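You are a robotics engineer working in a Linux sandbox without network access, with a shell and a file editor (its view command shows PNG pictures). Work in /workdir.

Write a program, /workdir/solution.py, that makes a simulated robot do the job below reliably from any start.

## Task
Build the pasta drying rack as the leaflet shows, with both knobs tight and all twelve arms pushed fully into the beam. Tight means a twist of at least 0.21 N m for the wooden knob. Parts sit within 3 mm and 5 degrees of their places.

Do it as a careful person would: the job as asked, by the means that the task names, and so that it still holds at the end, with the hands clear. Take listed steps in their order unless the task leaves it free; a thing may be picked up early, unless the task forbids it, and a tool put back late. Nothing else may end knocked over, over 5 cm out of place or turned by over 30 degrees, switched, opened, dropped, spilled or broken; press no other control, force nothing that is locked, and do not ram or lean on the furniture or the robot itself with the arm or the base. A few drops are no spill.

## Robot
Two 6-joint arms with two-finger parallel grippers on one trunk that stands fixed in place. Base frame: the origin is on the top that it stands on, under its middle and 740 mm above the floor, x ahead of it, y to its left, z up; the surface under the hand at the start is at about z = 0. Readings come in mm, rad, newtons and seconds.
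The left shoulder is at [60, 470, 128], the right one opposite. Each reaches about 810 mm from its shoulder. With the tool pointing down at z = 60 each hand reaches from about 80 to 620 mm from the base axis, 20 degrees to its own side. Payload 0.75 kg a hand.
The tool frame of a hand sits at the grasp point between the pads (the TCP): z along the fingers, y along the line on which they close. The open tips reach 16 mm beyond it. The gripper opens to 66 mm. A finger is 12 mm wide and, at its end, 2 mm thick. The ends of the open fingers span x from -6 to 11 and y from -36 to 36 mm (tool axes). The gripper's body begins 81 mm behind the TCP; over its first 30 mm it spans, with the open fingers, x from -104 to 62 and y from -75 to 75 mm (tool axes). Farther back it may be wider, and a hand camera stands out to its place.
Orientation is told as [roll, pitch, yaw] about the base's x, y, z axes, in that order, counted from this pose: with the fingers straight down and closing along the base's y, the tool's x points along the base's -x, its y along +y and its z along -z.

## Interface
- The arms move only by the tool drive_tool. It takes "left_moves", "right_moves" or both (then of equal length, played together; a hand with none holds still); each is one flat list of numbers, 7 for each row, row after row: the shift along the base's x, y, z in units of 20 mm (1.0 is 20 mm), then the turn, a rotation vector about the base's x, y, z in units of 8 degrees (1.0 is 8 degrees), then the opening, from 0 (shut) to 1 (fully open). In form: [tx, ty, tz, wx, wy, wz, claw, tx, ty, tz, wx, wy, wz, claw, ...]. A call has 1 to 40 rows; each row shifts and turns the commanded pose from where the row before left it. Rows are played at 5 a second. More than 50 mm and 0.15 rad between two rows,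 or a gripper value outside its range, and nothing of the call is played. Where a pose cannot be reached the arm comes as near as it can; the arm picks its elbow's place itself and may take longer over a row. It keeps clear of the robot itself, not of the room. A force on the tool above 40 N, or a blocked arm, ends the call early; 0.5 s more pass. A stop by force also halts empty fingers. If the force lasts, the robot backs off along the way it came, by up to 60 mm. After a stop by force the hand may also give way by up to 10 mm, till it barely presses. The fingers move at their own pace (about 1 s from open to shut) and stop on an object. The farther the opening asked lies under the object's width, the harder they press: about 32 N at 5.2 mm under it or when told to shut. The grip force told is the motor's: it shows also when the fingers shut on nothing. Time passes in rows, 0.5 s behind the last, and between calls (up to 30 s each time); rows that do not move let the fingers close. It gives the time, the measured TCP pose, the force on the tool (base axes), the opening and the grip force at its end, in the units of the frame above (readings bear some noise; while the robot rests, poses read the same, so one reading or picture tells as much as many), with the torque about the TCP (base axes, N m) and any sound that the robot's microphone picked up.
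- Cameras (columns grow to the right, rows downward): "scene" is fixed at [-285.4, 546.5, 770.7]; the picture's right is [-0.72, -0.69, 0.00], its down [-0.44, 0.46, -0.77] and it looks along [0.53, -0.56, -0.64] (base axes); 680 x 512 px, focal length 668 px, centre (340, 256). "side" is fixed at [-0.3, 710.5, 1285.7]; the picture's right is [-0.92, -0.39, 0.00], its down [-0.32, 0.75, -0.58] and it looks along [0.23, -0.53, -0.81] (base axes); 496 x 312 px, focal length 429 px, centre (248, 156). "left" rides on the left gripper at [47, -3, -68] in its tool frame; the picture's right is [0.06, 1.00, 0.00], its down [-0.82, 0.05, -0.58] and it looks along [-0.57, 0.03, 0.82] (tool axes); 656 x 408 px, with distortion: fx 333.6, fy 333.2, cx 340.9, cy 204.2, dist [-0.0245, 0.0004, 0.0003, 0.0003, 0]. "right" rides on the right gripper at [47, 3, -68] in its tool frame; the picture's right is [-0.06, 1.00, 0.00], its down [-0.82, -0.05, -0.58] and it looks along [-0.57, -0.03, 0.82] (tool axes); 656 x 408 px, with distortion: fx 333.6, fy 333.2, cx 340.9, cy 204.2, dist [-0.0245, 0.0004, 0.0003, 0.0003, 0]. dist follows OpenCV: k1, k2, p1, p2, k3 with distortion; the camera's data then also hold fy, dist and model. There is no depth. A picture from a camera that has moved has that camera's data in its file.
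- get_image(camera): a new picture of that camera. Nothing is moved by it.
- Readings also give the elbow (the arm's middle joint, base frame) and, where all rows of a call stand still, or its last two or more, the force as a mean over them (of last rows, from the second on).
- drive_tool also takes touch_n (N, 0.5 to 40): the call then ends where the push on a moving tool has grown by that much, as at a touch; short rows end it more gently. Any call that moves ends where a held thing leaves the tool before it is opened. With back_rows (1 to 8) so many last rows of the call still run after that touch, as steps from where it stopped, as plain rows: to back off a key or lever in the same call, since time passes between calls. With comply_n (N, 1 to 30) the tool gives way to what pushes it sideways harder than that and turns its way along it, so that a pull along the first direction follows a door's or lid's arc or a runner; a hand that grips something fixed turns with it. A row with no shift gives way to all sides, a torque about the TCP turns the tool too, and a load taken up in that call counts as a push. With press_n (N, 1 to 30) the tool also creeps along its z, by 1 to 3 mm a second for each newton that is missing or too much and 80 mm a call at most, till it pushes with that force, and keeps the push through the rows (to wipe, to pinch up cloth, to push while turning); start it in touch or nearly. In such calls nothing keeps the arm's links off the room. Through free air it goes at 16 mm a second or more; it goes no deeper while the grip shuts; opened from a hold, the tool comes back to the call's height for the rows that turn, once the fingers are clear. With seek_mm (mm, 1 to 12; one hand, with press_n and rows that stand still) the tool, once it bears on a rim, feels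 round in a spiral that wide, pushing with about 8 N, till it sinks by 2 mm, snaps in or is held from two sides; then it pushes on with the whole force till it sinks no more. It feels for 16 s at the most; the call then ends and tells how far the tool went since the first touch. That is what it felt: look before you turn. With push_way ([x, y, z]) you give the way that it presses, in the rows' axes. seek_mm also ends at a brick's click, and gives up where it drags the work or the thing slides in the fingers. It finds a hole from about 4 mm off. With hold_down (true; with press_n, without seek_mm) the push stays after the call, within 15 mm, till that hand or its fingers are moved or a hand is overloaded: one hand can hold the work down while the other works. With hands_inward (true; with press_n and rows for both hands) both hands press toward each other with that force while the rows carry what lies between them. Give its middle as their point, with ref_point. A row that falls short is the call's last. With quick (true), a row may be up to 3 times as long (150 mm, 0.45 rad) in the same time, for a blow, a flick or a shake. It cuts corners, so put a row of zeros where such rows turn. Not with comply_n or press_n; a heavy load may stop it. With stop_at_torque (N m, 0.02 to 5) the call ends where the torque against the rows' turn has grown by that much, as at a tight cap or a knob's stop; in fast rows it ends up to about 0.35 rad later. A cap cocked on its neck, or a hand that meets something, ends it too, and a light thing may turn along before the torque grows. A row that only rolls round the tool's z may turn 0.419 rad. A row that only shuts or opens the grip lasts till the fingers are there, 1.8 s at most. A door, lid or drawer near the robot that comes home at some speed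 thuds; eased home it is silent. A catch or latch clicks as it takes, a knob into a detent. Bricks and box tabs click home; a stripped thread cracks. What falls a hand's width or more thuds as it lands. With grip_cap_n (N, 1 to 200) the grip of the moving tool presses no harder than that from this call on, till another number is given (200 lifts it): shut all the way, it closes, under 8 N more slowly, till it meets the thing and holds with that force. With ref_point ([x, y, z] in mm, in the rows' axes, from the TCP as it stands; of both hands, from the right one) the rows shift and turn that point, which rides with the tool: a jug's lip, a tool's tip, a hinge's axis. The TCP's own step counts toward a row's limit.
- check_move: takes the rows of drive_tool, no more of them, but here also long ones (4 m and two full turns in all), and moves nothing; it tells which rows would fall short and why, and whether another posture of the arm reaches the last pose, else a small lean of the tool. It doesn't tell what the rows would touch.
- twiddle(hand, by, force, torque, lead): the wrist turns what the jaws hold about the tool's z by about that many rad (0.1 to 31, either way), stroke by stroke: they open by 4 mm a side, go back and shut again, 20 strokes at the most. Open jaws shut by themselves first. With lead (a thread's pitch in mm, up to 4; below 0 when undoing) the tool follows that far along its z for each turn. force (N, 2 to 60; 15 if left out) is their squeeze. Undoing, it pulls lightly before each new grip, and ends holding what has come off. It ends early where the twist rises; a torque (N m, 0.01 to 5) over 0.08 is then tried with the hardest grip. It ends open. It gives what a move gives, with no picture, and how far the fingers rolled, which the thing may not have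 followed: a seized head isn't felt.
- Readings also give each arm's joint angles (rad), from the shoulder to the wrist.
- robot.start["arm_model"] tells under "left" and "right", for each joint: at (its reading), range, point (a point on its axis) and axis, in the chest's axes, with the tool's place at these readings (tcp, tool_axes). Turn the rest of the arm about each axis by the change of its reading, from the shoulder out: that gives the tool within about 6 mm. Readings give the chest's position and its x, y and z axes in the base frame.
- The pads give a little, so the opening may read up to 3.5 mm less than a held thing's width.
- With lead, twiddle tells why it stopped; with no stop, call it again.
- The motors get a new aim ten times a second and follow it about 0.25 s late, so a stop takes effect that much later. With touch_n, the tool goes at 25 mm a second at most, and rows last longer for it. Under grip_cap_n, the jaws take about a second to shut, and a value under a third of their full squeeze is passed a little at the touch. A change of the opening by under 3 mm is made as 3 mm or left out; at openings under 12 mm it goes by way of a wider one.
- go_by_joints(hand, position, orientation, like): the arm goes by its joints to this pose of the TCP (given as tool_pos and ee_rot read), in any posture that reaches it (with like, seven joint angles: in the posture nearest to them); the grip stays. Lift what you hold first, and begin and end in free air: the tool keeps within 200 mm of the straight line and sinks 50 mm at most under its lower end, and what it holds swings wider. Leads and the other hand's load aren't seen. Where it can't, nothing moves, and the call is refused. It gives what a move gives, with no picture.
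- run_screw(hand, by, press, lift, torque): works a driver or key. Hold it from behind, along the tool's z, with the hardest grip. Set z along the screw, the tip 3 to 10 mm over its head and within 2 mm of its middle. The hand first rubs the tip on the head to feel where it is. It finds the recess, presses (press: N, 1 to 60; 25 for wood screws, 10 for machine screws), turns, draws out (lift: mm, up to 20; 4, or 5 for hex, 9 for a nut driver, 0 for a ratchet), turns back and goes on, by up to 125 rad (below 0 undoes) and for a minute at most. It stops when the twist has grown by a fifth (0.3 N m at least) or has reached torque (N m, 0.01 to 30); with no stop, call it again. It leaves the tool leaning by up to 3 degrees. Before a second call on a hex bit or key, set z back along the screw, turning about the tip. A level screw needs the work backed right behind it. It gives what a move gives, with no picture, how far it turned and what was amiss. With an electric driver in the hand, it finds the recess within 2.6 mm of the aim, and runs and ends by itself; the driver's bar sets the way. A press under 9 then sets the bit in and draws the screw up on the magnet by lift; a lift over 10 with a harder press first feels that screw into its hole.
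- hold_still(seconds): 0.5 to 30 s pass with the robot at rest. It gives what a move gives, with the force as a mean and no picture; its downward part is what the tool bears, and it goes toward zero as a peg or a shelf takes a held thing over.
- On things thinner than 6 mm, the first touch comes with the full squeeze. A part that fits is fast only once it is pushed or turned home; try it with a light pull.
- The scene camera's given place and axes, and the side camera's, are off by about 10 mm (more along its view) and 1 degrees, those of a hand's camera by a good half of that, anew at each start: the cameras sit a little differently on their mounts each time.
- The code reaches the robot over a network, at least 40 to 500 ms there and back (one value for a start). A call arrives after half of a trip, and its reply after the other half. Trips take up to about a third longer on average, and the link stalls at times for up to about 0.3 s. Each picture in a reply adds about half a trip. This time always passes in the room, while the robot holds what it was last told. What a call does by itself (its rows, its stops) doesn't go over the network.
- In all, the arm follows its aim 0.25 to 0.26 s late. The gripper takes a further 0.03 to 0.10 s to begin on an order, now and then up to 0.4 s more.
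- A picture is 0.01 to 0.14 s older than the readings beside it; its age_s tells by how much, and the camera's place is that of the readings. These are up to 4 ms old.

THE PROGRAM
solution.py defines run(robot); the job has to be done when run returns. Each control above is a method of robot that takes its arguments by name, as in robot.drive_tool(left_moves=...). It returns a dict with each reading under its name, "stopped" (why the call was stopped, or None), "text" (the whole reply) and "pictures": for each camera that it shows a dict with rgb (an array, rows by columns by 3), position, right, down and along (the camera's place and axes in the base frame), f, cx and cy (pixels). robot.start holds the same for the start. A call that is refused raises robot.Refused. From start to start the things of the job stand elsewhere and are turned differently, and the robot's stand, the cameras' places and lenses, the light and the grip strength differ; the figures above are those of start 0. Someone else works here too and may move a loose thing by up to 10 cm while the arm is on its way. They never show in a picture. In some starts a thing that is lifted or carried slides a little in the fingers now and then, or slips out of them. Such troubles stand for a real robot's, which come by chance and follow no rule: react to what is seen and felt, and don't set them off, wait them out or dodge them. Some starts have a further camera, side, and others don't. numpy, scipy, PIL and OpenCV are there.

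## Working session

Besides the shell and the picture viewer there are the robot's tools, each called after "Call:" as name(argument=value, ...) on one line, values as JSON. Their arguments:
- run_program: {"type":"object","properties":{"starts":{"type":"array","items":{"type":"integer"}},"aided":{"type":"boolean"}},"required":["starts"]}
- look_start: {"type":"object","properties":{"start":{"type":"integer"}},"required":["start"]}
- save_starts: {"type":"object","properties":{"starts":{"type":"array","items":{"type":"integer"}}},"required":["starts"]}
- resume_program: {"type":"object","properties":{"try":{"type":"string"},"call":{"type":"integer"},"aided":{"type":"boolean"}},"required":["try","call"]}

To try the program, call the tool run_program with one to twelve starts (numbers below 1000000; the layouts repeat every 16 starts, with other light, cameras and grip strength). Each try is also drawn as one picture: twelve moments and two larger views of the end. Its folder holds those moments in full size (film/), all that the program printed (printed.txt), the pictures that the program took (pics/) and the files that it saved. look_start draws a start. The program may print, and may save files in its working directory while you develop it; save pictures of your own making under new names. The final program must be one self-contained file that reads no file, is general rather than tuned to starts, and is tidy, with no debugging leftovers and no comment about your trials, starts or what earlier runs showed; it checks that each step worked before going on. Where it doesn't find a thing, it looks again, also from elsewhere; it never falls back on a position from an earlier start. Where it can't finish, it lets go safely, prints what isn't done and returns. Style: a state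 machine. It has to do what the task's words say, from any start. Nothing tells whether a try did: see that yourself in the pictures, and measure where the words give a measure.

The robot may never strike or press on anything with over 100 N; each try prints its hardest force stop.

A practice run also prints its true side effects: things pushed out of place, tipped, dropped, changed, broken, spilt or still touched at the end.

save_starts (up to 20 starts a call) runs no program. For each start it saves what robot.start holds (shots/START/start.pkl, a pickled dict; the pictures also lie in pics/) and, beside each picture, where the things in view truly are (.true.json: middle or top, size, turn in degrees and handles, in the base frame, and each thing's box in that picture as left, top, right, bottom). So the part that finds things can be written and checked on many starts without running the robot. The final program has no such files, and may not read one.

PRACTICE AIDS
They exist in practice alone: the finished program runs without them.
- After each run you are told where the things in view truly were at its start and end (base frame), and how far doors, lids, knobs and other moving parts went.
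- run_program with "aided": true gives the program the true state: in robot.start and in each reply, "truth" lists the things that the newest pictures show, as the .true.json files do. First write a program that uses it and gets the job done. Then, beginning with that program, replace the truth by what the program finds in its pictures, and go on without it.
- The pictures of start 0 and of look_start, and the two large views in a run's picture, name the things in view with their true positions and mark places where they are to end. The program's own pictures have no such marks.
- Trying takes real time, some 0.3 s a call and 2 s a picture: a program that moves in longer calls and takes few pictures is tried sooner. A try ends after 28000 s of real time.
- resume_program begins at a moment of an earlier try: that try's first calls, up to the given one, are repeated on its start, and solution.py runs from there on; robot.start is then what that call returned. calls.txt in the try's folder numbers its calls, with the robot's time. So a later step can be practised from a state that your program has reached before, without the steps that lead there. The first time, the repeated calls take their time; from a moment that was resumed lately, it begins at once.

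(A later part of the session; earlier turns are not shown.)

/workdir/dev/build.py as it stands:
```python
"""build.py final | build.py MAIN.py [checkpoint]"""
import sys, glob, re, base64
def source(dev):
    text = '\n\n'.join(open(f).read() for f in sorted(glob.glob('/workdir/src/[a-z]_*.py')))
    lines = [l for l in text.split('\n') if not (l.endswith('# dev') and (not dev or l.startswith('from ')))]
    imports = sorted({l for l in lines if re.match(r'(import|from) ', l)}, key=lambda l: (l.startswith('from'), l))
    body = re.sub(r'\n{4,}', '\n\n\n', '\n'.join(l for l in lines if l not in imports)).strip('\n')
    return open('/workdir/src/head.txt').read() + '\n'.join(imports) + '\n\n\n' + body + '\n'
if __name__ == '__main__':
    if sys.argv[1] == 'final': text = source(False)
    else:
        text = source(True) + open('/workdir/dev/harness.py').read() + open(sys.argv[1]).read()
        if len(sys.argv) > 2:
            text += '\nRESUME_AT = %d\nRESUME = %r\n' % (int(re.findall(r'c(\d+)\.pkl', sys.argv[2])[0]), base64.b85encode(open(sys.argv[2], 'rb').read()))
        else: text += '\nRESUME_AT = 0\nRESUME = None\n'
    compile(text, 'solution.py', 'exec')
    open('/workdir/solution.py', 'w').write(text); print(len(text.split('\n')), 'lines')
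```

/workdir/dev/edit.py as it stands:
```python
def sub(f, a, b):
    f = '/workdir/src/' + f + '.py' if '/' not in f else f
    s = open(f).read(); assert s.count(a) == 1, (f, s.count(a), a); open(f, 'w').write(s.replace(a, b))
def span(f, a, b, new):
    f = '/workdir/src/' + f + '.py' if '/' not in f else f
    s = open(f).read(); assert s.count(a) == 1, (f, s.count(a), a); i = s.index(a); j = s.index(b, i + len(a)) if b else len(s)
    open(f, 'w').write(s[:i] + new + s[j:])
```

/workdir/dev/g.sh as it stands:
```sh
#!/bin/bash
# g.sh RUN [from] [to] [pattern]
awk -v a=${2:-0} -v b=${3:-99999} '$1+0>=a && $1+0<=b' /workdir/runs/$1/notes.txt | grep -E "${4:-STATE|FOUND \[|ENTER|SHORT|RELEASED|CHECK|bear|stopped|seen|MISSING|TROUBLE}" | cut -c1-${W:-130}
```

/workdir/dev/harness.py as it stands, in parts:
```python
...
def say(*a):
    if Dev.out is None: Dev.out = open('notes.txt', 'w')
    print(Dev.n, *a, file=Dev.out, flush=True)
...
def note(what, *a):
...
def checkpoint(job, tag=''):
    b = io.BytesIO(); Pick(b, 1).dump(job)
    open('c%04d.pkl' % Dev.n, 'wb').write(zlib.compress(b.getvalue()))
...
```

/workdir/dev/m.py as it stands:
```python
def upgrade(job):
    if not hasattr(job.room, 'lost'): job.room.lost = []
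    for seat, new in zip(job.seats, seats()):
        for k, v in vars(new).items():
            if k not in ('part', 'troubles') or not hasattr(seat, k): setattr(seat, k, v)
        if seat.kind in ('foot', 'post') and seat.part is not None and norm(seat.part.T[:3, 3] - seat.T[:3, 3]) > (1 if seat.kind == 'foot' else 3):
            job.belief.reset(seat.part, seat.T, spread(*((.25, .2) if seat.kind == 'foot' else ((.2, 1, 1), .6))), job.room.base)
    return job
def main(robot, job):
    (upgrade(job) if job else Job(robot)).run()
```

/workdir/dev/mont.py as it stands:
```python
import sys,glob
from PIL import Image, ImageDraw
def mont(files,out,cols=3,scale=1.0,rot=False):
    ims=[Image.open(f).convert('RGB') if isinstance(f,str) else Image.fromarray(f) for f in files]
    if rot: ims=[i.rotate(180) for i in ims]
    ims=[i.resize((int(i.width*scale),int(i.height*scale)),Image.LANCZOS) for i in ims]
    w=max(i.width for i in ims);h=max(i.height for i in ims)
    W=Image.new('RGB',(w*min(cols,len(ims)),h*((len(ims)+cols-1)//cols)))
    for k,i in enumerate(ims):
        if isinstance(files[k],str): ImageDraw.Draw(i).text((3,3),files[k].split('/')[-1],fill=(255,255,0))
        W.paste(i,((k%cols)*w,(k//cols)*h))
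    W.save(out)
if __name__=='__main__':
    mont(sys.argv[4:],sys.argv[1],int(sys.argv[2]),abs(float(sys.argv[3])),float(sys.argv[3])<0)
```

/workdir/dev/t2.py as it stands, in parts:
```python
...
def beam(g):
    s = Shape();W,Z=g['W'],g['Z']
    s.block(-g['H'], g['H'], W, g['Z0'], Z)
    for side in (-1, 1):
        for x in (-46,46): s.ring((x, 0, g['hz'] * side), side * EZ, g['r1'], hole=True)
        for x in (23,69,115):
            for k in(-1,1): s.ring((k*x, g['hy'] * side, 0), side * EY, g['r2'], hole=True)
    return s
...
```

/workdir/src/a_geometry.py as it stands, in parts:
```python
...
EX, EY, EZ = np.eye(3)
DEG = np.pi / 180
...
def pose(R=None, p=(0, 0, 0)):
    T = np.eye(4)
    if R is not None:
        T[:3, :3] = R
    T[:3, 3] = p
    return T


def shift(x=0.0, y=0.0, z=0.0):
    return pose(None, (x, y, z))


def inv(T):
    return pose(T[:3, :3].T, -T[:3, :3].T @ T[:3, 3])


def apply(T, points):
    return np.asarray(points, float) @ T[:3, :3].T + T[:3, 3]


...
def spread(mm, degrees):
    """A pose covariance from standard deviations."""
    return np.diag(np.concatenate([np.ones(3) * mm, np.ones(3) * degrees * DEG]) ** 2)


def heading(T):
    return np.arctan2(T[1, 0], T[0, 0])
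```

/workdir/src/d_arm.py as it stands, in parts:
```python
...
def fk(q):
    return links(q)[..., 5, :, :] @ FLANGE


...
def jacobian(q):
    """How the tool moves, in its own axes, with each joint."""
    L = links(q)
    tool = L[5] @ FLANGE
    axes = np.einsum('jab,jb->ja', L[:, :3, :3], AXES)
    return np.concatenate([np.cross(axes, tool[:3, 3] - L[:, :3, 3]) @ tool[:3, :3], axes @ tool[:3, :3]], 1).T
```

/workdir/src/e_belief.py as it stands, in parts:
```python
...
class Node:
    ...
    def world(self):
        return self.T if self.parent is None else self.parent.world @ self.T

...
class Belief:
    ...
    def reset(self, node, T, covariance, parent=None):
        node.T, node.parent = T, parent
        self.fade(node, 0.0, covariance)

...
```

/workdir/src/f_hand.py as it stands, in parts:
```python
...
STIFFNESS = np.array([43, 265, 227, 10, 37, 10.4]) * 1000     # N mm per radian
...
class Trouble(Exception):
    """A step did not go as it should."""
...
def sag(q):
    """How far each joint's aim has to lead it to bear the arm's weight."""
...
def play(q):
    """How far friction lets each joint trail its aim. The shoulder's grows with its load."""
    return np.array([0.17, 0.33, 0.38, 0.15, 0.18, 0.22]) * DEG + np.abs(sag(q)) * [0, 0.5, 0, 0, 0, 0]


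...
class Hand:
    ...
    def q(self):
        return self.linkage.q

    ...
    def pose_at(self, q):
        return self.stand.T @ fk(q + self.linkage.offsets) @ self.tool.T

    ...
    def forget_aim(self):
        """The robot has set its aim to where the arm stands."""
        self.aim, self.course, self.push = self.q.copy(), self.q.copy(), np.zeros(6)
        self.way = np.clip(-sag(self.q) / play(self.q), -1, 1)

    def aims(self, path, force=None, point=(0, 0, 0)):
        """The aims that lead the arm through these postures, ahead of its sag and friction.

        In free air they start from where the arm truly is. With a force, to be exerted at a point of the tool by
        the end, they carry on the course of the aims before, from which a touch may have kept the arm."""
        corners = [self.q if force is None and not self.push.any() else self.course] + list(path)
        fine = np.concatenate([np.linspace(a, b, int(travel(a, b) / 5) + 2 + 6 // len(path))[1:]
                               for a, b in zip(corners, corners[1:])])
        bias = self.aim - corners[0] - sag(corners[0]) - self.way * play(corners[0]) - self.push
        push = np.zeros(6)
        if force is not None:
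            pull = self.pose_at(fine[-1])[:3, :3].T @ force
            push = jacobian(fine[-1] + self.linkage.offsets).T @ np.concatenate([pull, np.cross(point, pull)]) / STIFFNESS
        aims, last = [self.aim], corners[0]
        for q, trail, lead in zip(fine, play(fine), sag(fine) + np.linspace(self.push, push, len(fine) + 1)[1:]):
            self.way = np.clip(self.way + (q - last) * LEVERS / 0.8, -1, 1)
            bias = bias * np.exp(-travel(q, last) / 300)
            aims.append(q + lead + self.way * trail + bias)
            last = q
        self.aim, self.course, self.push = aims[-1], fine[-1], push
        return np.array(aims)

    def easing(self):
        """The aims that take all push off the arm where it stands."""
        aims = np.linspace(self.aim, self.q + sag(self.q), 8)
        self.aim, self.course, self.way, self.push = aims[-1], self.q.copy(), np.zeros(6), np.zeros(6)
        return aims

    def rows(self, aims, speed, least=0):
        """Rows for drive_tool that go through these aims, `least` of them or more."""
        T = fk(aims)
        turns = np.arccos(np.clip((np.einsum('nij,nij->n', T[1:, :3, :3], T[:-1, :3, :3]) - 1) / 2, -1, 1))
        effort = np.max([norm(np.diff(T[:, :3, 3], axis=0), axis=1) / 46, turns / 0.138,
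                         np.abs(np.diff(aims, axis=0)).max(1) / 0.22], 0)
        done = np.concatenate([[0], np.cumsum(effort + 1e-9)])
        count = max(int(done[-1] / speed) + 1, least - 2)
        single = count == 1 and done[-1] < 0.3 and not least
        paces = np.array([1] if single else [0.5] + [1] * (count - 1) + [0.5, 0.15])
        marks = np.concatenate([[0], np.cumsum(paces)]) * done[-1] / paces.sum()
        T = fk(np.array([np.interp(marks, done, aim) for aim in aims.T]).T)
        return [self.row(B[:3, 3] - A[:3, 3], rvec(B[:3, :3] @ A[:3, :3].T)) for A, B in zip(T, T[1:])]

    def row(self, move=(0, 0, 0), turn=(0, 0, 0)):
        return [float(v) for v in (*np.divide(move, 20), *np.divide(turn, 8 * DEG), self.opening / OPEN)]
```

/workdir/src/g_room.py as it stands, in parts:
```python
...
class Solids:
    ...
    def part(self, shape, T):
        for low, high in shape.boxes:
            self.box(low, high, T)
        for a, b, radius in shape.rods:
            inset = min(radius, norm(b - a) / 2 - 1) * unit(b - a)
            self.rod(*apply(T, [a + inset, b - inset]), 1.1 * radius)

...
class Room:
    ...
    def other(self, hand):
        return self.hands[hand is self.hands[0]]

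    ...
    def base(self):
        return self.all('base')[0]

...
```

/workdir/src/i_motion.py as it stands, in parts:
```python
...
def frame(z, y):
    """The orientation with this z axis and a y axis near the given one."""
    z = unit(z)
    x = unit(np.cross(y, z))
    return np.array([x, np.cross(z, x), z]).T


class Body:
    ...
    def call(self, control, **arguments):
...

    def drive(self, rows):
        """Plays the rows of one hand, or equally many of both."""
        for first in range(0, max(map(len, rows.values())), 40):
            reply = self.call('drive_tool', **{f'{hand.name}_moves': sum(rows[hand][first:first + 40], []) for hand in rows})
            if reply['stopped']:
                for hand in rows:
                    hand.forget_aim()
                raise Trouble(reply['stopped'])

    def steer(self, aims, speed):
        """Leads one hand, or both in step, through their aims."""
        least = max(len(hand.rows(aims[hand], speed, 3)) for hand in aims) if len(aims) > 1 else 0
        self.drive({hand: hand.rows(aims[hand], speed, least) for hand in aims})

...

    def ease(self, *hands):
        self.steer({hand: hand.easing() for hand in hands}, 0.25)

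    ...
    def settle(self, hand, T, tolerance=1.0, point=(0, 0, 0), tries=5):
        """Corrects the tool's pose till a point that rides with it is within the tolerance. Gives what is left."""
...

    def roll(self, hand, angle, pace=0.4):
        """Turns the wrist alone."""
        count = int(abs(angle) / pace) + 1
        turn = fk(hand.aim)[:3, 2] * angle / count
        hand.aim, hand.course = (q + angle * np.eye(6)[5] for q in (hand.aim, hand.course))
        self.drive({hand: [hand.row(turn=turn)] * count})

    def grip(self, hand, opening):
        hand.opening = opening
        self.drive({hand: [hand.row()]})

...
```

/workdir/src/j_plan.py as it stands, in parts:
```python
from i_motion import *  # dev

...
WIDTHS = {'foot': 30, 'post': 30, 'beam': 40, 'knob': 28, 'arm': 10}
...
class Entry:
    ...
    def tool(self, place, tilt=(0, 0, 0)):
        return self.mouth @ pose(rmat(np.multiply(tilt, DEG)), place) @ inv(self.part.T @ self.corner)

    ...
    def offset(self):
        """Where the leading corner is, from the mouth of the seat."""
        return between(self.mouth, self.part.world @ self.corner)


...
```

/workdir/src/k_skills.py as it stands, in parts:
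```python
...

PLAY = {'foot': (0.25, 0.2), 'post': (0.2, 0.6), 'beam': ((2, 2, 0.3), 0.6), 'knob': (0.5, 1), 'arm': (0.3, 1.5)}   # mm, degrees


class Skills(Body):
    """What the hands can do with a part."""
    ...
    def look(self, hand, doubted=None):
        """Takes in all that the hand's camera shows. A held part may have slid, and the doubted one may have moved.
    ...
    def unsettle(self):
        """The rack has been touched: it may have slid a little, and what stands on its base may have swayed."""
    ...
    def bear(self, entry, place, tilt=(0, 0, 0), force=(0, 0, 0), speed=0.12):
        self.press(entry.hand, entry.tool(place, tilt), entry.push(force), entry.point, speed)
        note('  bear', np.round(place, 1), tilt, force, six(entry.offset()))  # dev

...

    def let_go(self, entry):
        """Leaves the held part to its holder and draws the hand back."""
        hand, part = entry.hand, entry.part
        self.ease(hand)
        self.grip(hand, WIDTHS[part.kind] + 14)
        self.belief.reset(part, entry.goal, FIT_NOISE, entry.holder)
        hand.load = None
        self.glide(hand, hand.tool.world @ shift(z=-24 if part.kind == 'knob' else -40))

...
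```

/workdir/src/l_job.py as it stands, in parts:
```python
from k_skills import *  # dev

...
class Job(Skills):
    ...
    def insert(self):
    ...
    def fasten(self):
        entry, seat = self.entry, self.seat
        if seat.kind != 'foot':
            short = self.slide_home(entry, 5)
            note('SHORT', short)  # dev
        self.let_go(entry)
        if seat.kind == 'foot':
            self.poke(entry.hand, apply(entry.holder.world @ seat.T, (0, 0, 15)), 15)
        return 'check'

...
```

```bash
cd /workdir; ls runs/021_start14/pics | tail -4; ls runs/020_start14/pics | tail -14; cat dev/crop.py; sed -n 1,12p runs/021_start14/notes.txt | cut -c1-250; grep -A22 "^18 AT" runs/021_start14/notes.txt
```

```text
535_left.json
535_left.png
538_left.json
538_left.png
474_left.json
474_left.png
495_left.json
495_left.png
508_left.json
508_left.png
510_left.json
510_left.png
512_left.json
512_left.png
514_left.json
514_left.png
516_left.json
516_left.png
"""crop.py out.png cols scale x0 y0 x1 y1 files..."""
import sys, cv2, numpy as np, os
out, cols, scale = sys.argv[1], int(sys.argv[2]), float(sys.argv[3]); x0, y0, x1, y1 = map(int, sys.argv[4:8]); ims = []
for f in sys.argv[8:]:
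    im = cv2.resize(cv2.imread(f)[y0:y1, x0:x1], None, fx=scale, fy=scale, interpolation=cv2.INTER_CUBIC)
    cv2.putText(im, os.path.basename(f), (3, 14), 0, .45, (0, 255, 255), 1); ims.append(im)
while len(ims) % cols: ims.append(0 * ims[0])
cv2.imwrite(out, np.vstack([np.hstack(ims[i:i + cols]) for i in range(0, len(ims), cols)]))
1 drive_tool {'right_moves': 6} t765.5 p[285.2, -79.5, 281.8] F[2.7, 6.3, 0.7] M[0.0, 0.2, 0.1] gap26.5 
1 AT 0.06 lead 0.66 [0.0, 0.2, 0.1] 26.5 [285.2, -79.5, 281.8]
2 drive_tool {'right_moves': 6} t767.3 p[285.1, -79.5, 281.8] F[4.1, 7.6, 0.3] M[0.0, 0.19, 0.05] gap26.5 
2 AT 0.12 lead 0.84 [0.0, 0.19, 0.05] 26.5 [285.1, -79.5, 281.8]
3 drive_tool {'right_moves': 6} t769.2 p[285.0, -79.6, 281.8] F[5.0, 10.3, 2.7] M[-0.06, 0.27, 0.12] gap26.5 
3 AT 0.18 lead 0.89 [-0.06, 0.27, 0.12] 26.5 [285.0, -79.6, 281.8]
4 drive_tool {'right_moves': 6} t771.1 p[285.0, -79.7, 281.8] F[6.0, 11.5, 2.8] M[-0.07, 0.26, 0.11] gap26.5 
4 AT 0.24 lead 0.78 [-0.07, 0.26, 0.11] 26.5 [285.0, -79.7, 281.8]
5 drive_tool {'right_moves': 6} t772.9 p[285.0, -79.7, 281.9] F[-0.4, 0.1, -5.3] M[0.13, 0.12, 0.07] gap26.5 
5 AT 0.30 lead 0.84 [0.13, 0.12, 0.07] 26.5 [285.0, -79.7, 281.9]
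6 drive_tool {'right_moves': 6} t774.8 p[284.2, -79.6, 282.6] F[3.0, 7.0, 1.3] M[-0.16, 0.29, 0.07] gap26.5 
6 AT 0.36 lead 0.66 [-0.16, 0.29, 0.07] 26.5 [284.2, -79.6, 282.6]
18 AT clock: 822.1
left_tool_pos: [277.8, 5.1, 281.0]
left_ee_rot: [-1.461, 1.02, 0.071]
left_ft_force: [0.2, 0.3, -0.3]
left_mean force: [0.06, -0.06, -0.13]
left_torque: [0.0, -0.01, 0.01]
left_finger_gap: 66.0
left_gripper_force: 0.1
left_joint angles: [0.874, 0.058, 0.0, 1.969, 1.972, 0.796, 0.426]
left_elbow: [108.9, 410.9, 424.0]
right_tool_pos: [284.0, -80.2, 284.8]
right_ee_rot: [-0.024, -0.058, -1.206]
right_ft_force: [-4.3, -9.4, -7.8]
right_mean force: [-5.47, -9.62, -7.52]
right_torque: [0.22, -0.24, 0.03]
right_finger_gap: 62.6
right_gripper_force: 0.1
right_joint angles: [1.061, 0.44, 0.0, 0.756, -0.031, 2.002, 2.255]
right_elbow: [149.0, -311.1, 373.9]
chest position: [0.1, 0.0, 127.8]
chest axes: [[1.0, 0.0, 0.0], [0.0, 1.0, 0.0], [0.0, 0.0, 1.0]]
fingers rolled: 1.501
strokes: 3
```

```bash
cd /workdir; python3 dev/crop.py tmp/a.png 3 4 280 55 390 170 runs/020_start14/pics/{474,495,508,516}_left.png runs/021_start14/pics/{535,538}_left.png
```

```text
(no output)
```

View /workdir/tmp/a.png

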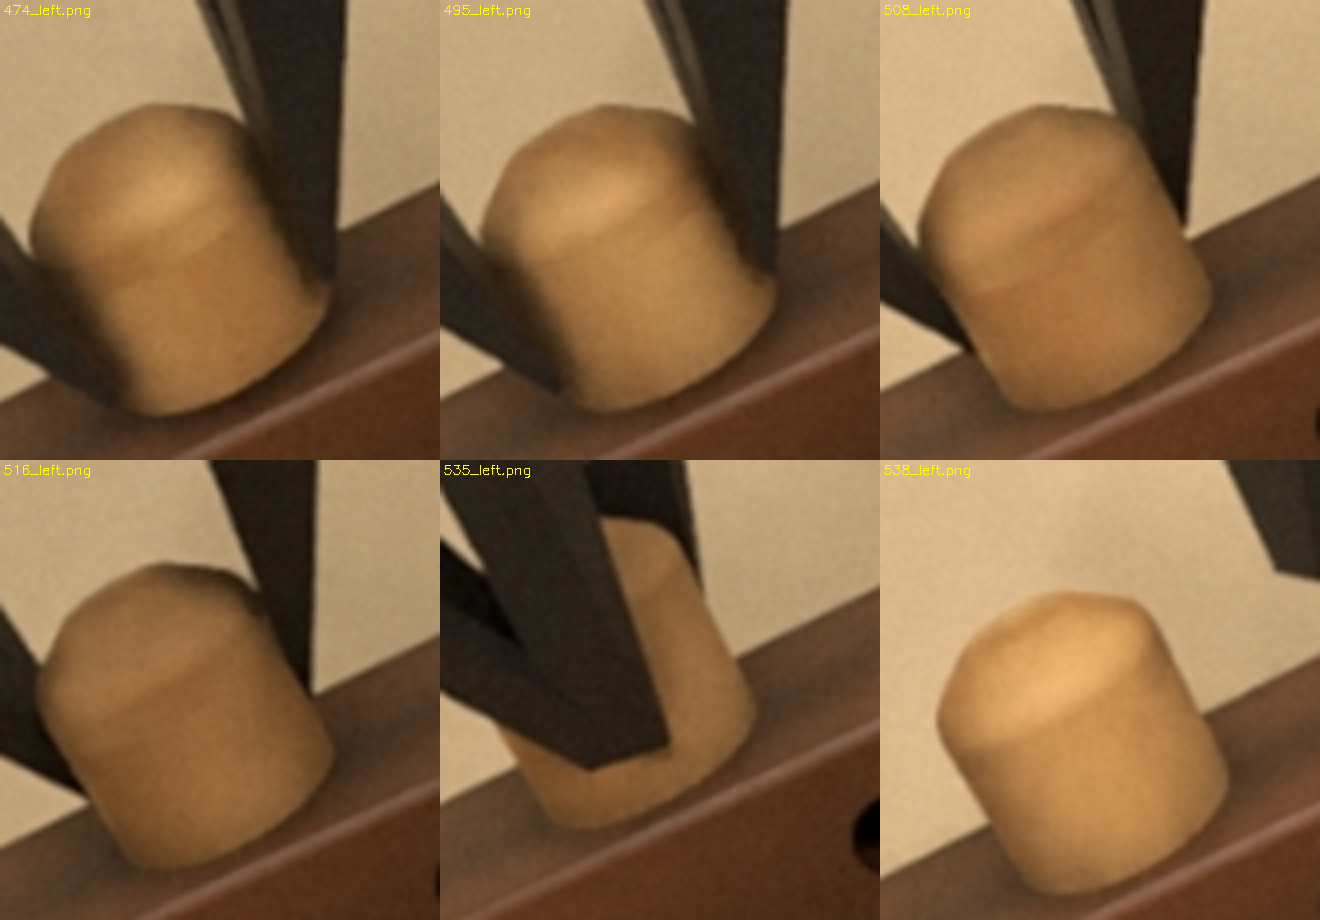

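```bash
cd /workdir; cat > /tmp/p.py <<'EOF'
import sys; sys.path.insert(0, '/workdir/dev')
from edit import *
sub('f_hand', '''        push = np.zeros(6)
        if force is not None:
            pull = self.pose_at(fine[-1])[:3, :3].T @ force
            push = jacobian(fine[-1] + self.linkage.offsets).T @ np.concatenate([pull, np.cross(point, pull)]) / STIFFNESS
''', '''        push = np.zeros(6) if force is None else self.leads(fine[-1], force, point)
''')
sub('f_hand', '''    def aims(self, path''', '''    def leads(self, q, force, point=(0, 0, 0)):
        """How far each joint's aim has to lead it for a point of the tool to exert the force."""
        pull = self.pose_at(q)[:3, :3].T @ force
        return jacobian(q + self.linkage.offsets).T @ np.concatenate([pull, np.cross(point, pull)]) / STIFFNESS

    @property
    def twist(self):
        """The torque (N m) that the wrist exerts about the fingers' axis, beyond its own friction."""
        return (self.aim - self.q - play(self.q))[5] * STIFFNESS[5] / 1000

    def aims(self, path''')
span('f_hand', '    def easing(self):', '    def rows(', '''    def easing(self, force=(0, 0, 0)):
        """The aims that take all push but this force off the arm where it stands."""
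        self.course, self.way, self.push = self.q.copy(), np.zeros(6), self.leads(self.q, force)
        aims = np.linspace(self.aim, self.q + sag(self.q) + self.push, 8)
        self.aim = aims[-1]
        return aims

''')
sub('i_motion', '''    def ease(self, *hands):
        self.steer({hand: hand.easing() for hand in hands}, 0.25)''', '''    def ease(self, *hands, force=(0, 0, 0)):
        self.steer({hand: hand.easing(force) for hand in hands}, 0.25)''')
EOF
python3 /tmp/p.py; cat > dev/e15.py <<'EOF'
def main(robot, job):
    self = job; entry = self.entry; hand = entry.hand; helper = self.room.other(hand); knob = entry.part; beam = entry.holder
    def report(tag):
        say(tag, 'twist %.2f' % hand.twist, 'Mz %.2f' % hand.torque[2], 'q6 %.2f' % hand.q[5], 'gap', hand.gap, 'knob', (inv(self.seat.T) @ knob.T)[:3, 3],
            'tool', (inv(beam.world @ self.seat.T) @ hand.tool.world)[:3, 3], 'beam z %.1f' % beam.T[2, 3], 'base %.1f' % (heading(self.room.base.T) / DEG))
    self.bear(entry, (*entry.offset()[:2], -4), force=(0, 0, -2))
    hand.load = None; h = 8
    def measure(h):
        self.belief.reset(knob, self.seat.T @ shift(z=h), spread((.3, .3, 4), (1, 1, .01)), beam)
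        self.unsettle(); self.look(helper, beam); report('AT seen'); return (inv(self.seat.T) @ knob.T)[2, 3]
    for k in range(12):
        self.ease(hand, force=-3 * EZ)
        if h > 1.2: self.roll(hand, 2.7 - hand.q[5])
        else:
            checkpoint(self)
            while hand.q[5] < 2.4:
                self.roll(hand, 0.3, 0.16); report('AT')
                if hand.twist > 0.2:
                    measure(h)
                    for j in range(8): self.roll(hand, 0.03 if j < 5 else 0.1, 0.02); measure(h)
                    return
        h = measure(h)
        self.ease(hand); self.grip(hand, 42); self.roll(hand, -2.7 - hand.q[5])
        T = pose(frame(-EZ, hand.tool.world[:3, 1]), apply(beam.world @ self.seat.T, (0, 0, h + 9)))
        self.settle(hand, T, 1.2, tries=3); self.grip(hand, 0)
EOF
python3 dev/build.py dev/e15.py runs/018_start14/c0365.pkl
```

```text
2099 lines
```

Call:
resume_program(try="018_start14", call=365)

```text
start 14: the program ran to its end; ended at 764 s after 109 calls; force stops 0; side effects: pr knob0 is still touched; picture: runs/022_start14/film.png
truly, at the start (base frame, mm): rack base middle [316.0, -107.0, 15.0], turned 100.0 degrees; cross foot middle [282.0, 63.0, 15.0], turned -5.0 degrees; rack post middle [367.0, -6.0, 15.0], turned -91.0 degrees; cross foot middle [331.0, -337.0, 15.0], turned -3.0 degrees; rack post middle [379.0, -258.0, 15.0], turned -90.0 degrees; rack beam middle [301.0, 151.0, 13.0], turned 90.0 degrees; drying arm middle [262.0, 286.0, 19.0], turned -92.0 degrees; drying arm middle [302.0, 284.0, 19.0], turned -92.0 degrees; drying arm middle [342.0, 283.0, 19.0], turned -92.0 degrees; drying arm middle [382.0, 281.0, 19.0], turned -92.0 degrees; drying arm middle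 [422.0, 279.0, 19.0], turned -92.0 degrees; drying arm middle [462.0, 278.0, 19.0], turned -92.0 degrees; drying arm middle [253.0, -504.0, 19.0], turned -100.0 degrees; drying arm middle [292.0, -511.0, 19.0], turned -100.0 degrees; drying arm middle [332.0, -518.0, 19.0], turned -100.0 degrees; drying arm middle [371.0, -524.0, 19.0], turned -100.0 degrees
truly, at the end (base frame, mm): rack base middle [238.0, -74.0, 15.0], turned 96.0 degrees; cross foot middle [134.0, -86.0, 15.0], turned -84.0 degrees; rack post middle [192.0, -78.0, 139.0], turned -84.0 degrees; cross foot middle [342.0, -63.0, 15.0], turned -84.0 degrees; rack post middle [283.0, -68.0, 139.0], turned 6.0 degrees; rack beam middle [238.0, -71.0, 243.0], turned -84.0 degrees; drying arm middle [262.0, 286.0, 19.0], turned -92.0 degrees; drying arm middle [302.0, 284.0, 19.0], turned -92.0 degrees; drying arm middle [342.0, 283.0, 19.0], turned -92.0 degrees; drying arm middle [382.0, 281.0, 19.0], turned -92.0 degrees; drying arm middle [422.0, 279.0, 19.0], turned -92.0 degrees; drying arm middle [462.0, 278.0, 19.0], turned -92.0 degrees; drying arm middle [253.0, -504.0, 19.0], turned -100.0 degrees; drying arm middle [292.0, -511.0, 19.0], turned -100.0 degrees; drying arm middle [332.0, -518.0, 19.0], turned -100.0 degrees; drying arm middle [371.0, -524.0, 19.0], turned -100.0 degrees
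calls 474 real 199 s, cpu 8 s
```

```bash
cd /workdir; grep -E "AT|Trace|Error|sound" runs/022_start14/notes.txt | awk '{ if ($3=="seen") print; else printf "%s:%s/%s ", $1,$4,$6 }' | cut -c1-700
```

```text
369 AT seen twist 0.06 Mz 0.07 q6 2.69 gap 26.2 knob [ 0.55  0.06 -0.42] tool [ 1.   -3.48 18.29] beam z 228.0 base 7.1
377:0.01/0.03 378:0.03/0.02 379:-0.01/0.01 380:0.04/0.11 381:-0.01/0.05 382:0.03/0.05 383:0.03/0.02 384:0.02/0.04 385:0.03/0.01 386:0.03/0.04 387:0.04/0.05 388:0.04/0.01 389:0.04/0.07 390:0.07/0.04 391:0.04/0.09 392:0.02/0.09 393:0.02/0.05 394 AT seen twist 0.02 Mz 0.05 q6 2.44 gap 25.8 knob [ 0.2  -0.03  6.2 ] tool [-0.12  1.04  8.22] beam z 228.1 base 7.1
403 AT seen twist 0.05 Mz 0.05 q6 2.69 gap 26.2 knob [ 0.1  -0.03  5.06] tool [ 0.17 -0.1  14.93] beam z 228.1 base 7.1
410 AT seen twist 0.08 Mz 0.06 q6 2.69 gap 26.2 knob [ 0.22 -0.02  4.13] tool [ 0.69  0.8  13.45] beam z 228.1 base 7.1
419 AT seen twist 0.03 Mz 0.01 q6 2.69 gap 26.2 knob [ 0.1  -0.03  3.01] tool [ 0.21  1.55 12.93] beam z 228.2 base 7.1
428 AT seen twist 0.03 Mz 0.06 q6 2.69 gap 26.9 knob [ 0.01 -0.03  1.94] tool [-0.26 -1.46 12.65] beam z 228.2 base 7.1
436 AT seen twist 0.06 Mz -0.02 q6 2.69 gap 26.2 knob [0.   0.   1.94] tool [0.04 1.16 7.01] beam z 228.3 base 7.1
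446 AT seen twist 0.02 Mz 0.13 q6 2.69 gap 26.2 knob [-0.08 -0.05 -0.02] tool [-0.04 -0.55  8.38] beam z 228.3 base 7.1
455:0.05/0.09 456:0.02/0.07 457:0.26/0.21 458 AT seen twist 0.26 Mz 0.21 q6 -1.82 gap 26.2 knob [-0.24 -0.03 -0.07] tool [ 1.61 -1.54 10.09] beam z 228.2 base 7.1
460 AT seen twist 0.29 Mz 0.23 q6 -1.80 gap 26.2 knob [-0.24 -0.03 -0.01] tool [ 1.52 -1.6  10.1 ] beam z 228.2 base 7.2
462 AT seen twist 0.30 Mz 0.31 q6 -1.77 gap 26.2 knob [ 0.    0.   -0.02] tool [ 1.49 -1.77 10.14] beam z 228.2 base 7.4
464 AT seen twist 0.34 Mz 0.30 q6 -1.74 gap 26.2 knob [ 0.    0.   -0.02] tool [ 1.42 -1.89 10.35] beam z 228.2 base 7.4
466 AT seen twist 0.33 Mz 0.33 q6 -1.71 gap 26.2 knob [ 0.    0.   -0.02] tool [ 1.83 -2.13 10.4 ] beam z 228.1 base 7.5
468 AT seen twist 0.27 Mz 0.33 q6 -1.67 gap 26.2 knob [ 0.    0.   -0.02] tool [ 2.09 -2.27 10.49] beam z 228.1 base 7.5
470 AT seen twist 0.04 Mz 0.10 q6 -1.55 gap 25.5 knob [ 0.    0.   -0.02] tool [ 3.49 -3.92 10.34] beam z 228.1 base 7.6
472 AT seen twist 0.13 Mz 0.16 q6 -1.46 gap 25.2 knob [-0.32 -0.06 -0.22] tool [ 4.4  -5.1  10.31] beam z 228.0 base 7.7
474 AT seen twist 0.13 Mz 0.15 q6 -1.36 gap 24.8 knob [-0.32 -0.05 -0.34] tool [ 4.97 -6.53 10.39] beam z 228.0 base 7.6
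```

```bash
cd /workdir; grep -E "^(369|436) " runs/022_start14/notes.txt | cut -c1-160; python3 dev/crop.py tmp/a.png 3 2 380 50 620 280 runs/022_start14/v0{369,436,446}_left.jpg
```

```text
369 picture left
369   follow left beam 11 n295 s0.97 ok  [0.3 -2.5 -0.2 | 0.5 -0.0 -2.1] chi 11
369   follow left post 13 n112 s0.91 ok  [-0.1 -0.2 -0.1 | -0.3 0.2 -0.3] chi 1
369   follow left post 12 n46 s0.96 ok  [-0.3 -0.3 -0.0 | -0.4 -0.1 -0.0] chi 2
369   follow left knob 16 n47 s0.80 ok  [1.2 0.0 -8.5 | 0.3 0.1 -0.1] chi 14
369 AT seen twist 0.06 Mz 0.07 q6 2.69 gap 26.2 knob [ 0.55  0.06 -0.42] tool [ 1.   -3.48 18.29] beam z 228.0 base 7.1
436 picture left
436   follow left beam 11 n293 s0.94 ok  [0.4 0.0 0.1 | -0.2 -0.0 -0.0] chi 0
436   follow left post 13 n91 s0.92 ok  [-0.1 -0.4 -0.0 | -0.1 0.0 -0.3] chi 1
436   follow left post 12 n45 s0.95 ok  [-0.1 -0.1 0.1 | -0.3 0.0 -0.0] chi 2
436 AT seen twist 0.06 Mz -0.02 q6 2.69 gap 26.2 knob [0.   0.   1.94] tool [0.04 1.16 7.01] beam z 228.3 base 7.1
```

View /workdir/tmp/a.png

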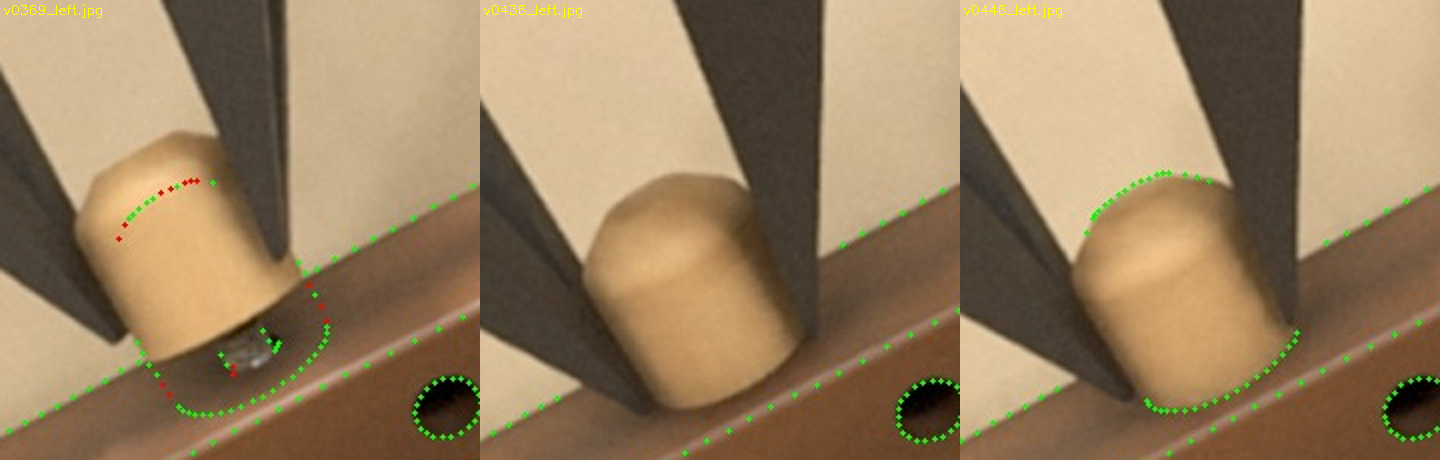

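```bash
cd /workdir; cat > /tmp/p.py <<'EOF'
import sys; sys.path.insert(0, '/workdir/dev')
from edit import *
span('i_motion', '    def drive(self, rows):', '    def steer(', '''    def drive(self, rows, **stop):
        """Plays the rows of one hand, or equally many of both. Gives whether a stop that was asked for ended them."""
        for first in range(0, max(map(len, rows.values())), 40):
            moves = {f'{hand.name}_moves': sum(rows[hand][first:first + 40], []) for hand in rows}
            reason = self.call('drive_tool', **moves, **stop)['stopped']
            if reason:
                for hand in rows:
                    hand.forget_aim()
                if not stop:
                    raise Trouble(reason)
                return True
        return False

''')
span('i_motion', '    def roll(self', '    def grip(', '''    def roll(self, hand, angle, pace=0.4, **stop):
        """Turns the wrist alone."""
        count = int(abs(angle) / pace) + 1
        turn = fk(hand.aim)[:3, 2] * angle / count
        hand.aim, hand.course = (q + angle * np.eye(6)[5] for q in (hand.aim, hand.course))
        return self.drive({hand: [hand.row(turn=turn)] * count}, **stop)

''')
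sub('k_skills', '''    def let_go(self, entry):''', '''    def screw(self, entry):
        """Turns the held knob down its stud, stroke by stroke, till it is tight."""
        hand, knob, beam = entry.hand, entry.part, entry.holder
        self.bear(entry, (*entry.offset()[:2], -4), force=(0, 0, -2))
        snug, borne = False, []
        for _ in range(16):
            self.ease(hand, force=-3 * EZ)
            if snug:
                borne.append(self.tighten(hand))
                note('TWIST', borne)  # dev
                if max(borne) > TIGHT * (1.3 if len(borne) < 3 else 1.05):
                    return
            snug = (snug and borne[-1] > 0.6 * TIGHT) or self.roll(hand, STROKE - hand.q[5], 0.2, stop_at_torque=0.7 * TIGHT)
            note('  stroke', snug, '%.2f' % hand.q[5])  # dev
            self.ease(hand)
            self.grip(hand, WIDTHS['knob'] + 16)
            self.belief.reset(knob, entry.goal, spread((0.7, 0.7, 6), 1), beam)
            hand.load = None
            self.roll(hand, -STROKE - hand.q[5])
            self.unsettle()
            self.look(hand, beam)
            self.settle(hand, pose(frame(-EZ, hand.tool.world[:3, 1]), apply(beam.world @ entry.goal, 9 * EZ)), 1.2, tries=3)
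            self.squeeze(hand, knob)
        raise Trouble('the knob does not get tight')

    def tighten(self, hand):
        """Turns on by small steps, and gives the greatest twist that the knob bore."""
        most = 0.0
        for _ in range(12):
            self.roll(hand, 0.03, 0.02)
            note('  twist %.2f %.2f' % (hand.twist, hand.torque[2]))  # dev
            most = max(most, hand.twist)
            if most > 1.35 * TIGHT or hand.twist < most - 0.1:
                break
        return most

    def let_go(self, entry):''')
sub('k_skills', '''        self.grip(hand, 0)
        if not width - 5 < hand.gap < width + 3:
            raise Trouble(f'the fingers did not close on the {part.kind}')
''', '''        self.squeeze(hand, part)

    def squeeze(self, hand, part):
        self.grip(hand, 0)
        if not -5 < hand.gap - WIDTHS[part.kind] < 3:
            raise Trouble(f'the fingers did not close on the {part.kind}')
''')
sub('k_skills', '''   # mm, degrees
''', '''   # mm, degrees
TIGHT = 0.21    # N m
STROKE = 2.7    # rad that the wrist turns to either side
''')
sub('l_job', '''        if seat.kind != 'foot':
''', '''        if seat.kind == 'knob':
            self.screw(entry)
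        elif seat.kind != 'foot':
''')
EOF
python3 /tmp/p.py; python3 dev/build.py dev/m.py runs/018_start14/c0365.pkl
```

```text
2131 lines
```

Call:
resume_program(try="018_start14", call=365)

```text
start 14: the program ran to its end; ended at 1011 s after 193 calls; force stops 0; side effects: none; picture: runs/023_start14/film.png
truly, at the start (base frame, mm): rack base middle [316.0, -107.0, 15.0], turned 100.0 degrees; cross foot middle [282.0, 63.0, 15.0], turned -5.0 degrees; rack post middle [367.0, -6.0, 15.0], turned -91.0 degrees; cross foot middle [331.0, -337.0, 15.0], turned -3.0 degrees; rack post middle [379.0, -258.0, 15.0], turned -90.0 degrees; rack beam middle [301.0, 151.0, 13.0], turned 90.0 degrees; drying arm middle [262.0, 286.0, 19.0], turned -92.0 degrees; drying arm middle [302.0, 284.0, 19.0], turned -92.0 degrees; drying arm middle [342.0, 283.0, 19.0], turned -92.0 degrees; drying arm middle [382.0, 281.0, 19.0], turned -92.0 degrees; drying arm middle [422.0, 279.0, 19.0], turned -92.0 degrees; drying arm middle [462.0, 278.0, 19.0], turned -92.0 degrees; drying arm middle [253.0, -504.0, 19.0], turned -100.0 degrees; drying arm middle [292.0, -511.0, 19.0], turned -100.0 degrees; drying arm middle [332.0, -518.0, 19.0], turned -100.0 degrees; drying arm middle [371.0, -524.0, 19.0], turned -100.0 degrees
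truly, at the end (base frame, mm): rack base middle [238.0, -75.0, 15.0], turned 96.0 degrees; cross foot middle [134.0, -86.0, 15.0], turned -84.0 degrees; rack post middle [193.0, -79.0, 139.0], turned -84.0 degrees; cross foot middle [342.0, -63.0, 15.0], turned -84.0 degrees; rack post middle [284.0, -69.0, 139.0], turned 6.0 degrees; rack beam middle [239.0, -75.0, 243.0], turned -83.0 degrees; drying arm middle [262.0, 286.0, 19.0], turned -92.0 degrees; drying arm middle [302.0, 284.0, 19.0], turned -92.0 degrees; drying arm middle [342.0, 283.0, 19.0], turned -92.0 degrees; drying arm middle [382.0, 281.0, 19.0], turned -92.0 degrees; drying arm middle [422.0, 279.0, 19.0], turned -92.0 degrees; drying arm middle [462.0, 278.0, 19.0], turned -92.0 degrees; drying arm middle [253.0, -504.0, 19.0], turned -100.0 degrees; drying arm middle [292.0, -511.0, 19.0], turned -100.0 degrees; drying arm middle [332.0, -518.0, 19.0], turned -100.0 degrees; drying arm middle [371.0, -524.0, 19.0], turned -100.0 degrees
calls 558 real 404 s, cpu 24 s
```

```bash
cd /workdir; dev/g.sh 023_start14 0 9999 "STATE|ENTER|CHECK|TWIST|twist|stroke|TROUBLE|MISSING|Error|stopped"
```

```text
365 STATE fasten knob
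368   stroke False 2.70
377   stroke False 2.70
386   stroke False 2.70
394   stroke False 2.69
403   stroke False 2.69
411   stroke False 2.69
419   stroke False 2.69
427   stroke False 2.69
437 drive_tool {'right_moves': 27, 'stop_at_torque': 0.15} t755.2 p[286.6, -73.1, 275.3] F[-2.9, -4.8, -0.9] M[0.09, -0.08, -0.16]
437   stroke True -2.50
447   twist 0.17 0.04
448   twist 0.32 0.09
448 TWIST [np.float64(0.31909487837492456)]
451 STATE check knob
454 CHECK knob [True, True] [0.6 -0.9 -0.4 | -0.5 0.6 0.1]
454 STATE choose knob
454 STATE fetch knob
463 STATE insert knob
479 ENTER knob [-1.4 -0.1 -1.3 | 0.6 -0.7 0.8]
495 ENTER knob [-1.2 -0.4 -2.6 | 0.4 -1.0 0.6]
495 STATE fasten knob
498   stroke False 2.68
506 TROUBLE the fingers did not close on the knob
506 STATE recover knob
506 STATE choose knob
506 STATE set_aside knob
509 TROUBLE the knob is not where it was
509 STATE recover knob
509 STATE choose knob
509 STATE search knob
558 TROUBLE a knob is nowhere to be seen
```

```bash
cd /workdir; W=260 dev/g.sh 023_start14 436 449 "drive"; W=170 dev/g.sh 023_start14 463 509 "bear|seen|drive_tool.*stop|follow.*knob|ENTER|gap[0-9]\." ; ls runs/023_start14/v04[6-9]* runs/023_start14/v050* runs/023_start14/c*
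```

```text
436 drive_tool {'right_moves': 1} t754.0 p[285.4, -72.4, 275.5] F[-1.6, -3.0, -0.8] M[-0.08, -0.04, -0.02] gap26.2 
437 drive_tool {'right_moves': 27, 'stop_at_torque': 0.15} t755.2 p[286.6, -73.1, 275.3] F[-2.9, -4.8, -0.9] M[0.09, -0.08, -0.16] gap26.2 stopped in row 3 (right hand): the torque grew by the amount asked; the commanded pose is now the measured one
438 drive_tool {'right_moves': 1} t756.0 p[286.5, -73.1, 275.3] F[0.6, 0.0, -3.8] M[-0.01, -0.01, -0.11] gap26.2 
439 drive_tool {'right_moves': 1} t757.7 p[286.4, -73.1, 275.4] F[-1.4, -4.6, -3.4] M[0.05, -0.09, 0.01] gap44.2 
440 drive_tool {'right_moves': 1} t758.8 p[286.3, -72.6, 277.2] F[-0.3, -0.1, -5.2] M[0.29, -0.19, -0.07] gap44.2 
442 drive_tool {'right_moves': 1} t760.2 p[284.8, -72.3, 274.4] F[10.4, 17.1, 9.5] M[-0.23, 0.23, -0.01] gap44.2 
443 drive_tool {'right_moves': 1} t761.0 p[285.8, -71.9, 277.5] F[-4.4, -5.9, -8.4] M[0.32, -0.09, 0.04] gap44.2 
444 drive_tool {'right_moves': 1} t761.9 p[285.0, -72.9, 277.6] F[-0.4, 1.2, 1.7] M[0.2, -0.22, -0.02] gap44.2 
445 drive_tool {'right_moves': 1} t763.8 p[284.9, -73.4, 276.3] F[4.5, 9.0, 8.9] M[-0.36, 0.1, 0.0] gap26.9 
446 drive_tool {'right_moves': 4} t765.3 p[284.8, -73.9, 277.3] F[2.3, 2.8, -2.2] M[-0.2, -0.04, -0.08] gap26.9 
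447 drive_tool {'right_moves': 2} t766.3 p[284.7, -73.8, 277.4] F[2.5, 4.9, 0.3] M[-0.43, 0.05, 0.04] gap26.9 
448 drive_tool {'right_moves': 2} t767.4 p[284.8, -73.6, 277.4] F[5.2, 9.4, 4.0] M[-0.43, 0.02, 0.09] gap26.9 
449 drive_tool {'right_moves': 4} t768.8 p[284.8, -73.3, 278.7] F[4.6, 4.5, -2.7] M[-0.17, 0.05, 0.02] gap26.9 
466   follow right knob 23 n38 s0.93 ok  [-0.0 -0.1 -0.1 | -0.0 -0.0 -0.0] chi 0
466   seen [1.1 -2.0 37.2 | 0.7 14.2 1.4]
467   seen [1.1 -1.9 37.2 | 0.7 14.3 1.4]
469   follow right knob 23 n38 s0.94 ok  [0.0 -0.0 -0.1 | 0.0 -0.0 -0.0] chi 0
469   seen [4.5 0.7 9.8 | -0.0 14.7 0.2]
470   follow left knob 23 n39 s1.00 ok  [1.0 0.2 -0.2 | 0.6 0.4 -0.0] chi 8
470   seen [4.2 1.1 9.8 | -0.3 14.8 0.3]
472   bear [ 2.5  0.  -1. ] (0, 15, 0) (0, 0, -1) [3.0 -0.2 -0.8 | 0.3 15.0 0.0]
473   bear [ 0.5  1.5 -1. ] (0, 15, 0) (0, 0, -1) [1.0 0.4 -1.8 | 0.2 14.9 0.1]
474   bear [-1.5 -1.5 -1.5] (0, 15, 0) (-0.2, 0, -1) [-2.4 -2.4 -1.8 | 0.2 15.0 0.0]
475   bear [-2.   0.  -1.5] (0, 15, 0) (-0.2, 0, -1) [-2.7 -1.9 -1.6 | 0.2 15.0 0.1]
476   bear [-2  0 -2] (0, 0, 0) (-0.2, 0, -1) [-2.7 -1.0 1.2 | 0.3 -0.5 0.7]
477   bear [ 0  0 -4] (0, 0, 0) (0, 0, -2) [-0.5 0.1 -1.2 | 0.4 -0.9 0.8]
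478   follow right knob 23 n38 s0.96 ok  [-0.0 -0.2 0.1 | -0.1 -0.0 -0.0] chi 0
478   seen [-1.2 -0.7 -2.0 | 0.6 -1.0 0.8]
479   follow left knob 23 n34 s0.98 ok  [0.7 -0.3 0.7 | 0.4 0.1 0.0] chi 4
479   seen [-1.4 -0.1 -1.3 | 0.6 -0.7 0.8]
479 ENTER knob [-1.4 -0.1 -1.3 | 0.6 -0.7 0.8]
480   bear [-1.4 -0.1 12. ] (0, 0, 0) (0, 0, 0) [-1.7 -0.4 17.1 | 0.5 -0.7 0.6]
481   follow right knob 23 n38 s1.00 ok  [-0.0 -0.1 -0.0 | -0.0 -0.0 -0.0] chi 0
481   seen [-2.1 -0.4 16.7 | 1.0 -1.0 0.7]
482   follow left knob 23 n34 s1.00 ok  [0.2 -0.7 0.4 | 0.5 0.2 -0.0] chi 3
482   seen [-1.8 -0.4 17.2 | 0.8 -0.7 0.7]
484   follow right knob 23 n38 s0.99 ok  [-0.1 0.0 -0.1 | 0.1 -0.0 -0.0] chi 0
484   seen [4.7 0.3 13.1 | 0.2 14.5 0.9]
485   follow left knob 23 n37 s1.00 ok  [0.0 -0.4 -0.3 | 0.5 0.1 -0.0] chi 3
485   seen [4.7 0.3 12.9 | 0.1 14.7 0.8]
488   bear [ 2.5  0.  -1. ] (0, 15, 0) (0, 0, -1) [2.9 0.3 -2.1 | 0.1 15.1 -0.2]
489   bear [ 0.5  1.5 -1. ] (0, 15, 0) (0, 0, -1) [1.4 0.6 -2.0 | 0.0 15.1 -0.1]
490   bear [-1.5 -1.5 -1.5] (0, 15, 0) (-0.2, 0, -1) [-1.3 -1.9 -2.1 | -0.0 15.2 -0.1]
491   bear [-2.   0.  -1.5] (0, 15, 0) (-0.2, 0, -1) [-2.6 -0.4 -1.8 | 0.1 15.2 -0.1]
492   bear [-2  0 -2] (0, 0, 0) (-0.2, 0, -1) [-2.7 -0.2 1.2 | 0.4 -0.6 0.8]
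493   bear [ 0  0 -4] (0, 0, 0) (0, 0, -2) [-1.0 -0.3 -2.6 | 0.4 -1.0 0.8]
494   follow right knob 23 n37 s1.00 ok  [0.0 -0.0 -0.0 | -0.0 -0.0 -0.0] chi 0
494   seen [-1.1 -0.5 -2.6 | 0.4 -1.0 0.5]
495   seen [-1.2 -0.4 -2.6 | 0.4 -1.0 0.6]
495 ENTER knob [-1.2 -0.4 -2.6 | 0.4 -1.0 0.6]
496   bear [-1.2 -0.4 -4. ] (0, 0, 0) (0, 0, -2) [-2.7 -1.0 -2.5 | 0.3 -0.6 0.7]
498 drive_tool {'right_moves': 12, 'stop_at_torque': 0.15} t844.0 p[195.0, -77.6, 290.2] F[4.9, 15.8, 9.8] M[-0.25, 0.14, 0.03] gap26.2 
502   follow right knob 23 n55 s0.45 NO  [1.4 -0.5 19.0 | -0.1 0.3 -0.0] chi 14
506 drive_tool {'right_moves': 1} t856.3 p[195.7, -83.5, 274.0] F[-3.2, -11.5, -2.2] M[0.29, -0.19, 0.01] gap6.8 
509   follow right knob 23 n50 s0.21 NO  [-0.1 0.4 2.6 | -0.0 0.1 -0.0] chi 1
runs/023_start14/c0365.pkl
runs/023_start14/c0451.pkl
runs/023_start14/c0454.pkl
runs/023_start14/c0463.pkl
runs/023_start14/c0495.pkl
runs/023_start14/c0506.pkl
runs/023_start14/c0509.pkl
runs/023_start14/calls.txt
runs/023_start14/v0466_right.jpg
runs/023_start14/v0467_left.jpg
runs/023_start14/v0469_right.jpg
runs/023_start14/v0470_left.jpg
runs/023_start14/v0478_right.jpg
runs/023_start14/v0479_left.jpg
runs/023_start14/v0481_right.jpg
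runs/023_start14/v0482_left.jpg
runs/023_start14/v0484_right.jpg
runs/023_start14/v0485_left.jpg
runs/023_start14/v0494_right.jpg
runs/023_start14/v0495_left.jpg
runs/023_start14/v0502_right.jpg
runs/023_start14/v0509_right.jpg
```

```bash
cd /workdir; python3 dev/mont.py tmp/a.png 3 0.55 runs/023_start14/v0{470_left,479_left,495_left,494_right,502_right,509_right}.jpg; W=230 dev/g.sh 023_start14 497 506 "drive"
```

```text
497 drive_tool {'right_moves': 4} t841.0 p[195.4, -82.5, 296.1] F[-3.8, -12.4, -9.2] M[0.27, -0.17, -0.04] gap26.2 
498 drive_tool {'right_moves': 12, 'stop_at_torque': 0.15} t844.0 p[195.0, -77.6, 290.2] F[4.9, 15.8, 9.8] M[-0.25, 0.14, 0.03] gap26.2 
499 drive_tool {'right_moves': 4} t845.6 p[192.7, -77.8, 297.8] F[-2.9, -6.3, -5.8] M[0.18, -0.18, -0.1] gap26.2 
500 drive_tool {'right_moves': 1} t846.7 p[192.7, -77.6, 298.4] F[-0.2, -0.6, -2.1] M[-0.01, -0.09, -0.05] gap44.2 heard: thud
501 drive_tool {'right_moves': 14} t850.1 p[192.6, -74.6, 295.0] F[-0.7, 1.0, -5.5] M[0.29, -0.14, -0.04] gap44.2 heard: thud
503 drive_tool {'right_moves': 5} t852.3 p[195.0, -86.0, 279.9] F[5.2, 15.1, 7.3] M[-0.3, 0.18, 0.03] gap44.2 
504 drive_tool {'right_moves': 4} t853.8 p[196.0, -85.1, 275.3] F[-0.8, -4.6, 0.2] M[-0.13, 0.11, 0.05] gap44.2 
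505 drive_tool {'right_moves': 1} t854.7 p[195.7, -83.9, 274.6] F[-3.6, -11.9, -7.7] M[0.31, -0.06, -0.02] gap44.2 
506 drive_tool {'right_moves': 1} t856.3 p[195.7, -83.5, 274.0] F[-3.2, -11.5, -2.2] M[0.29, -0.19, 0.01] gap6.8 
```

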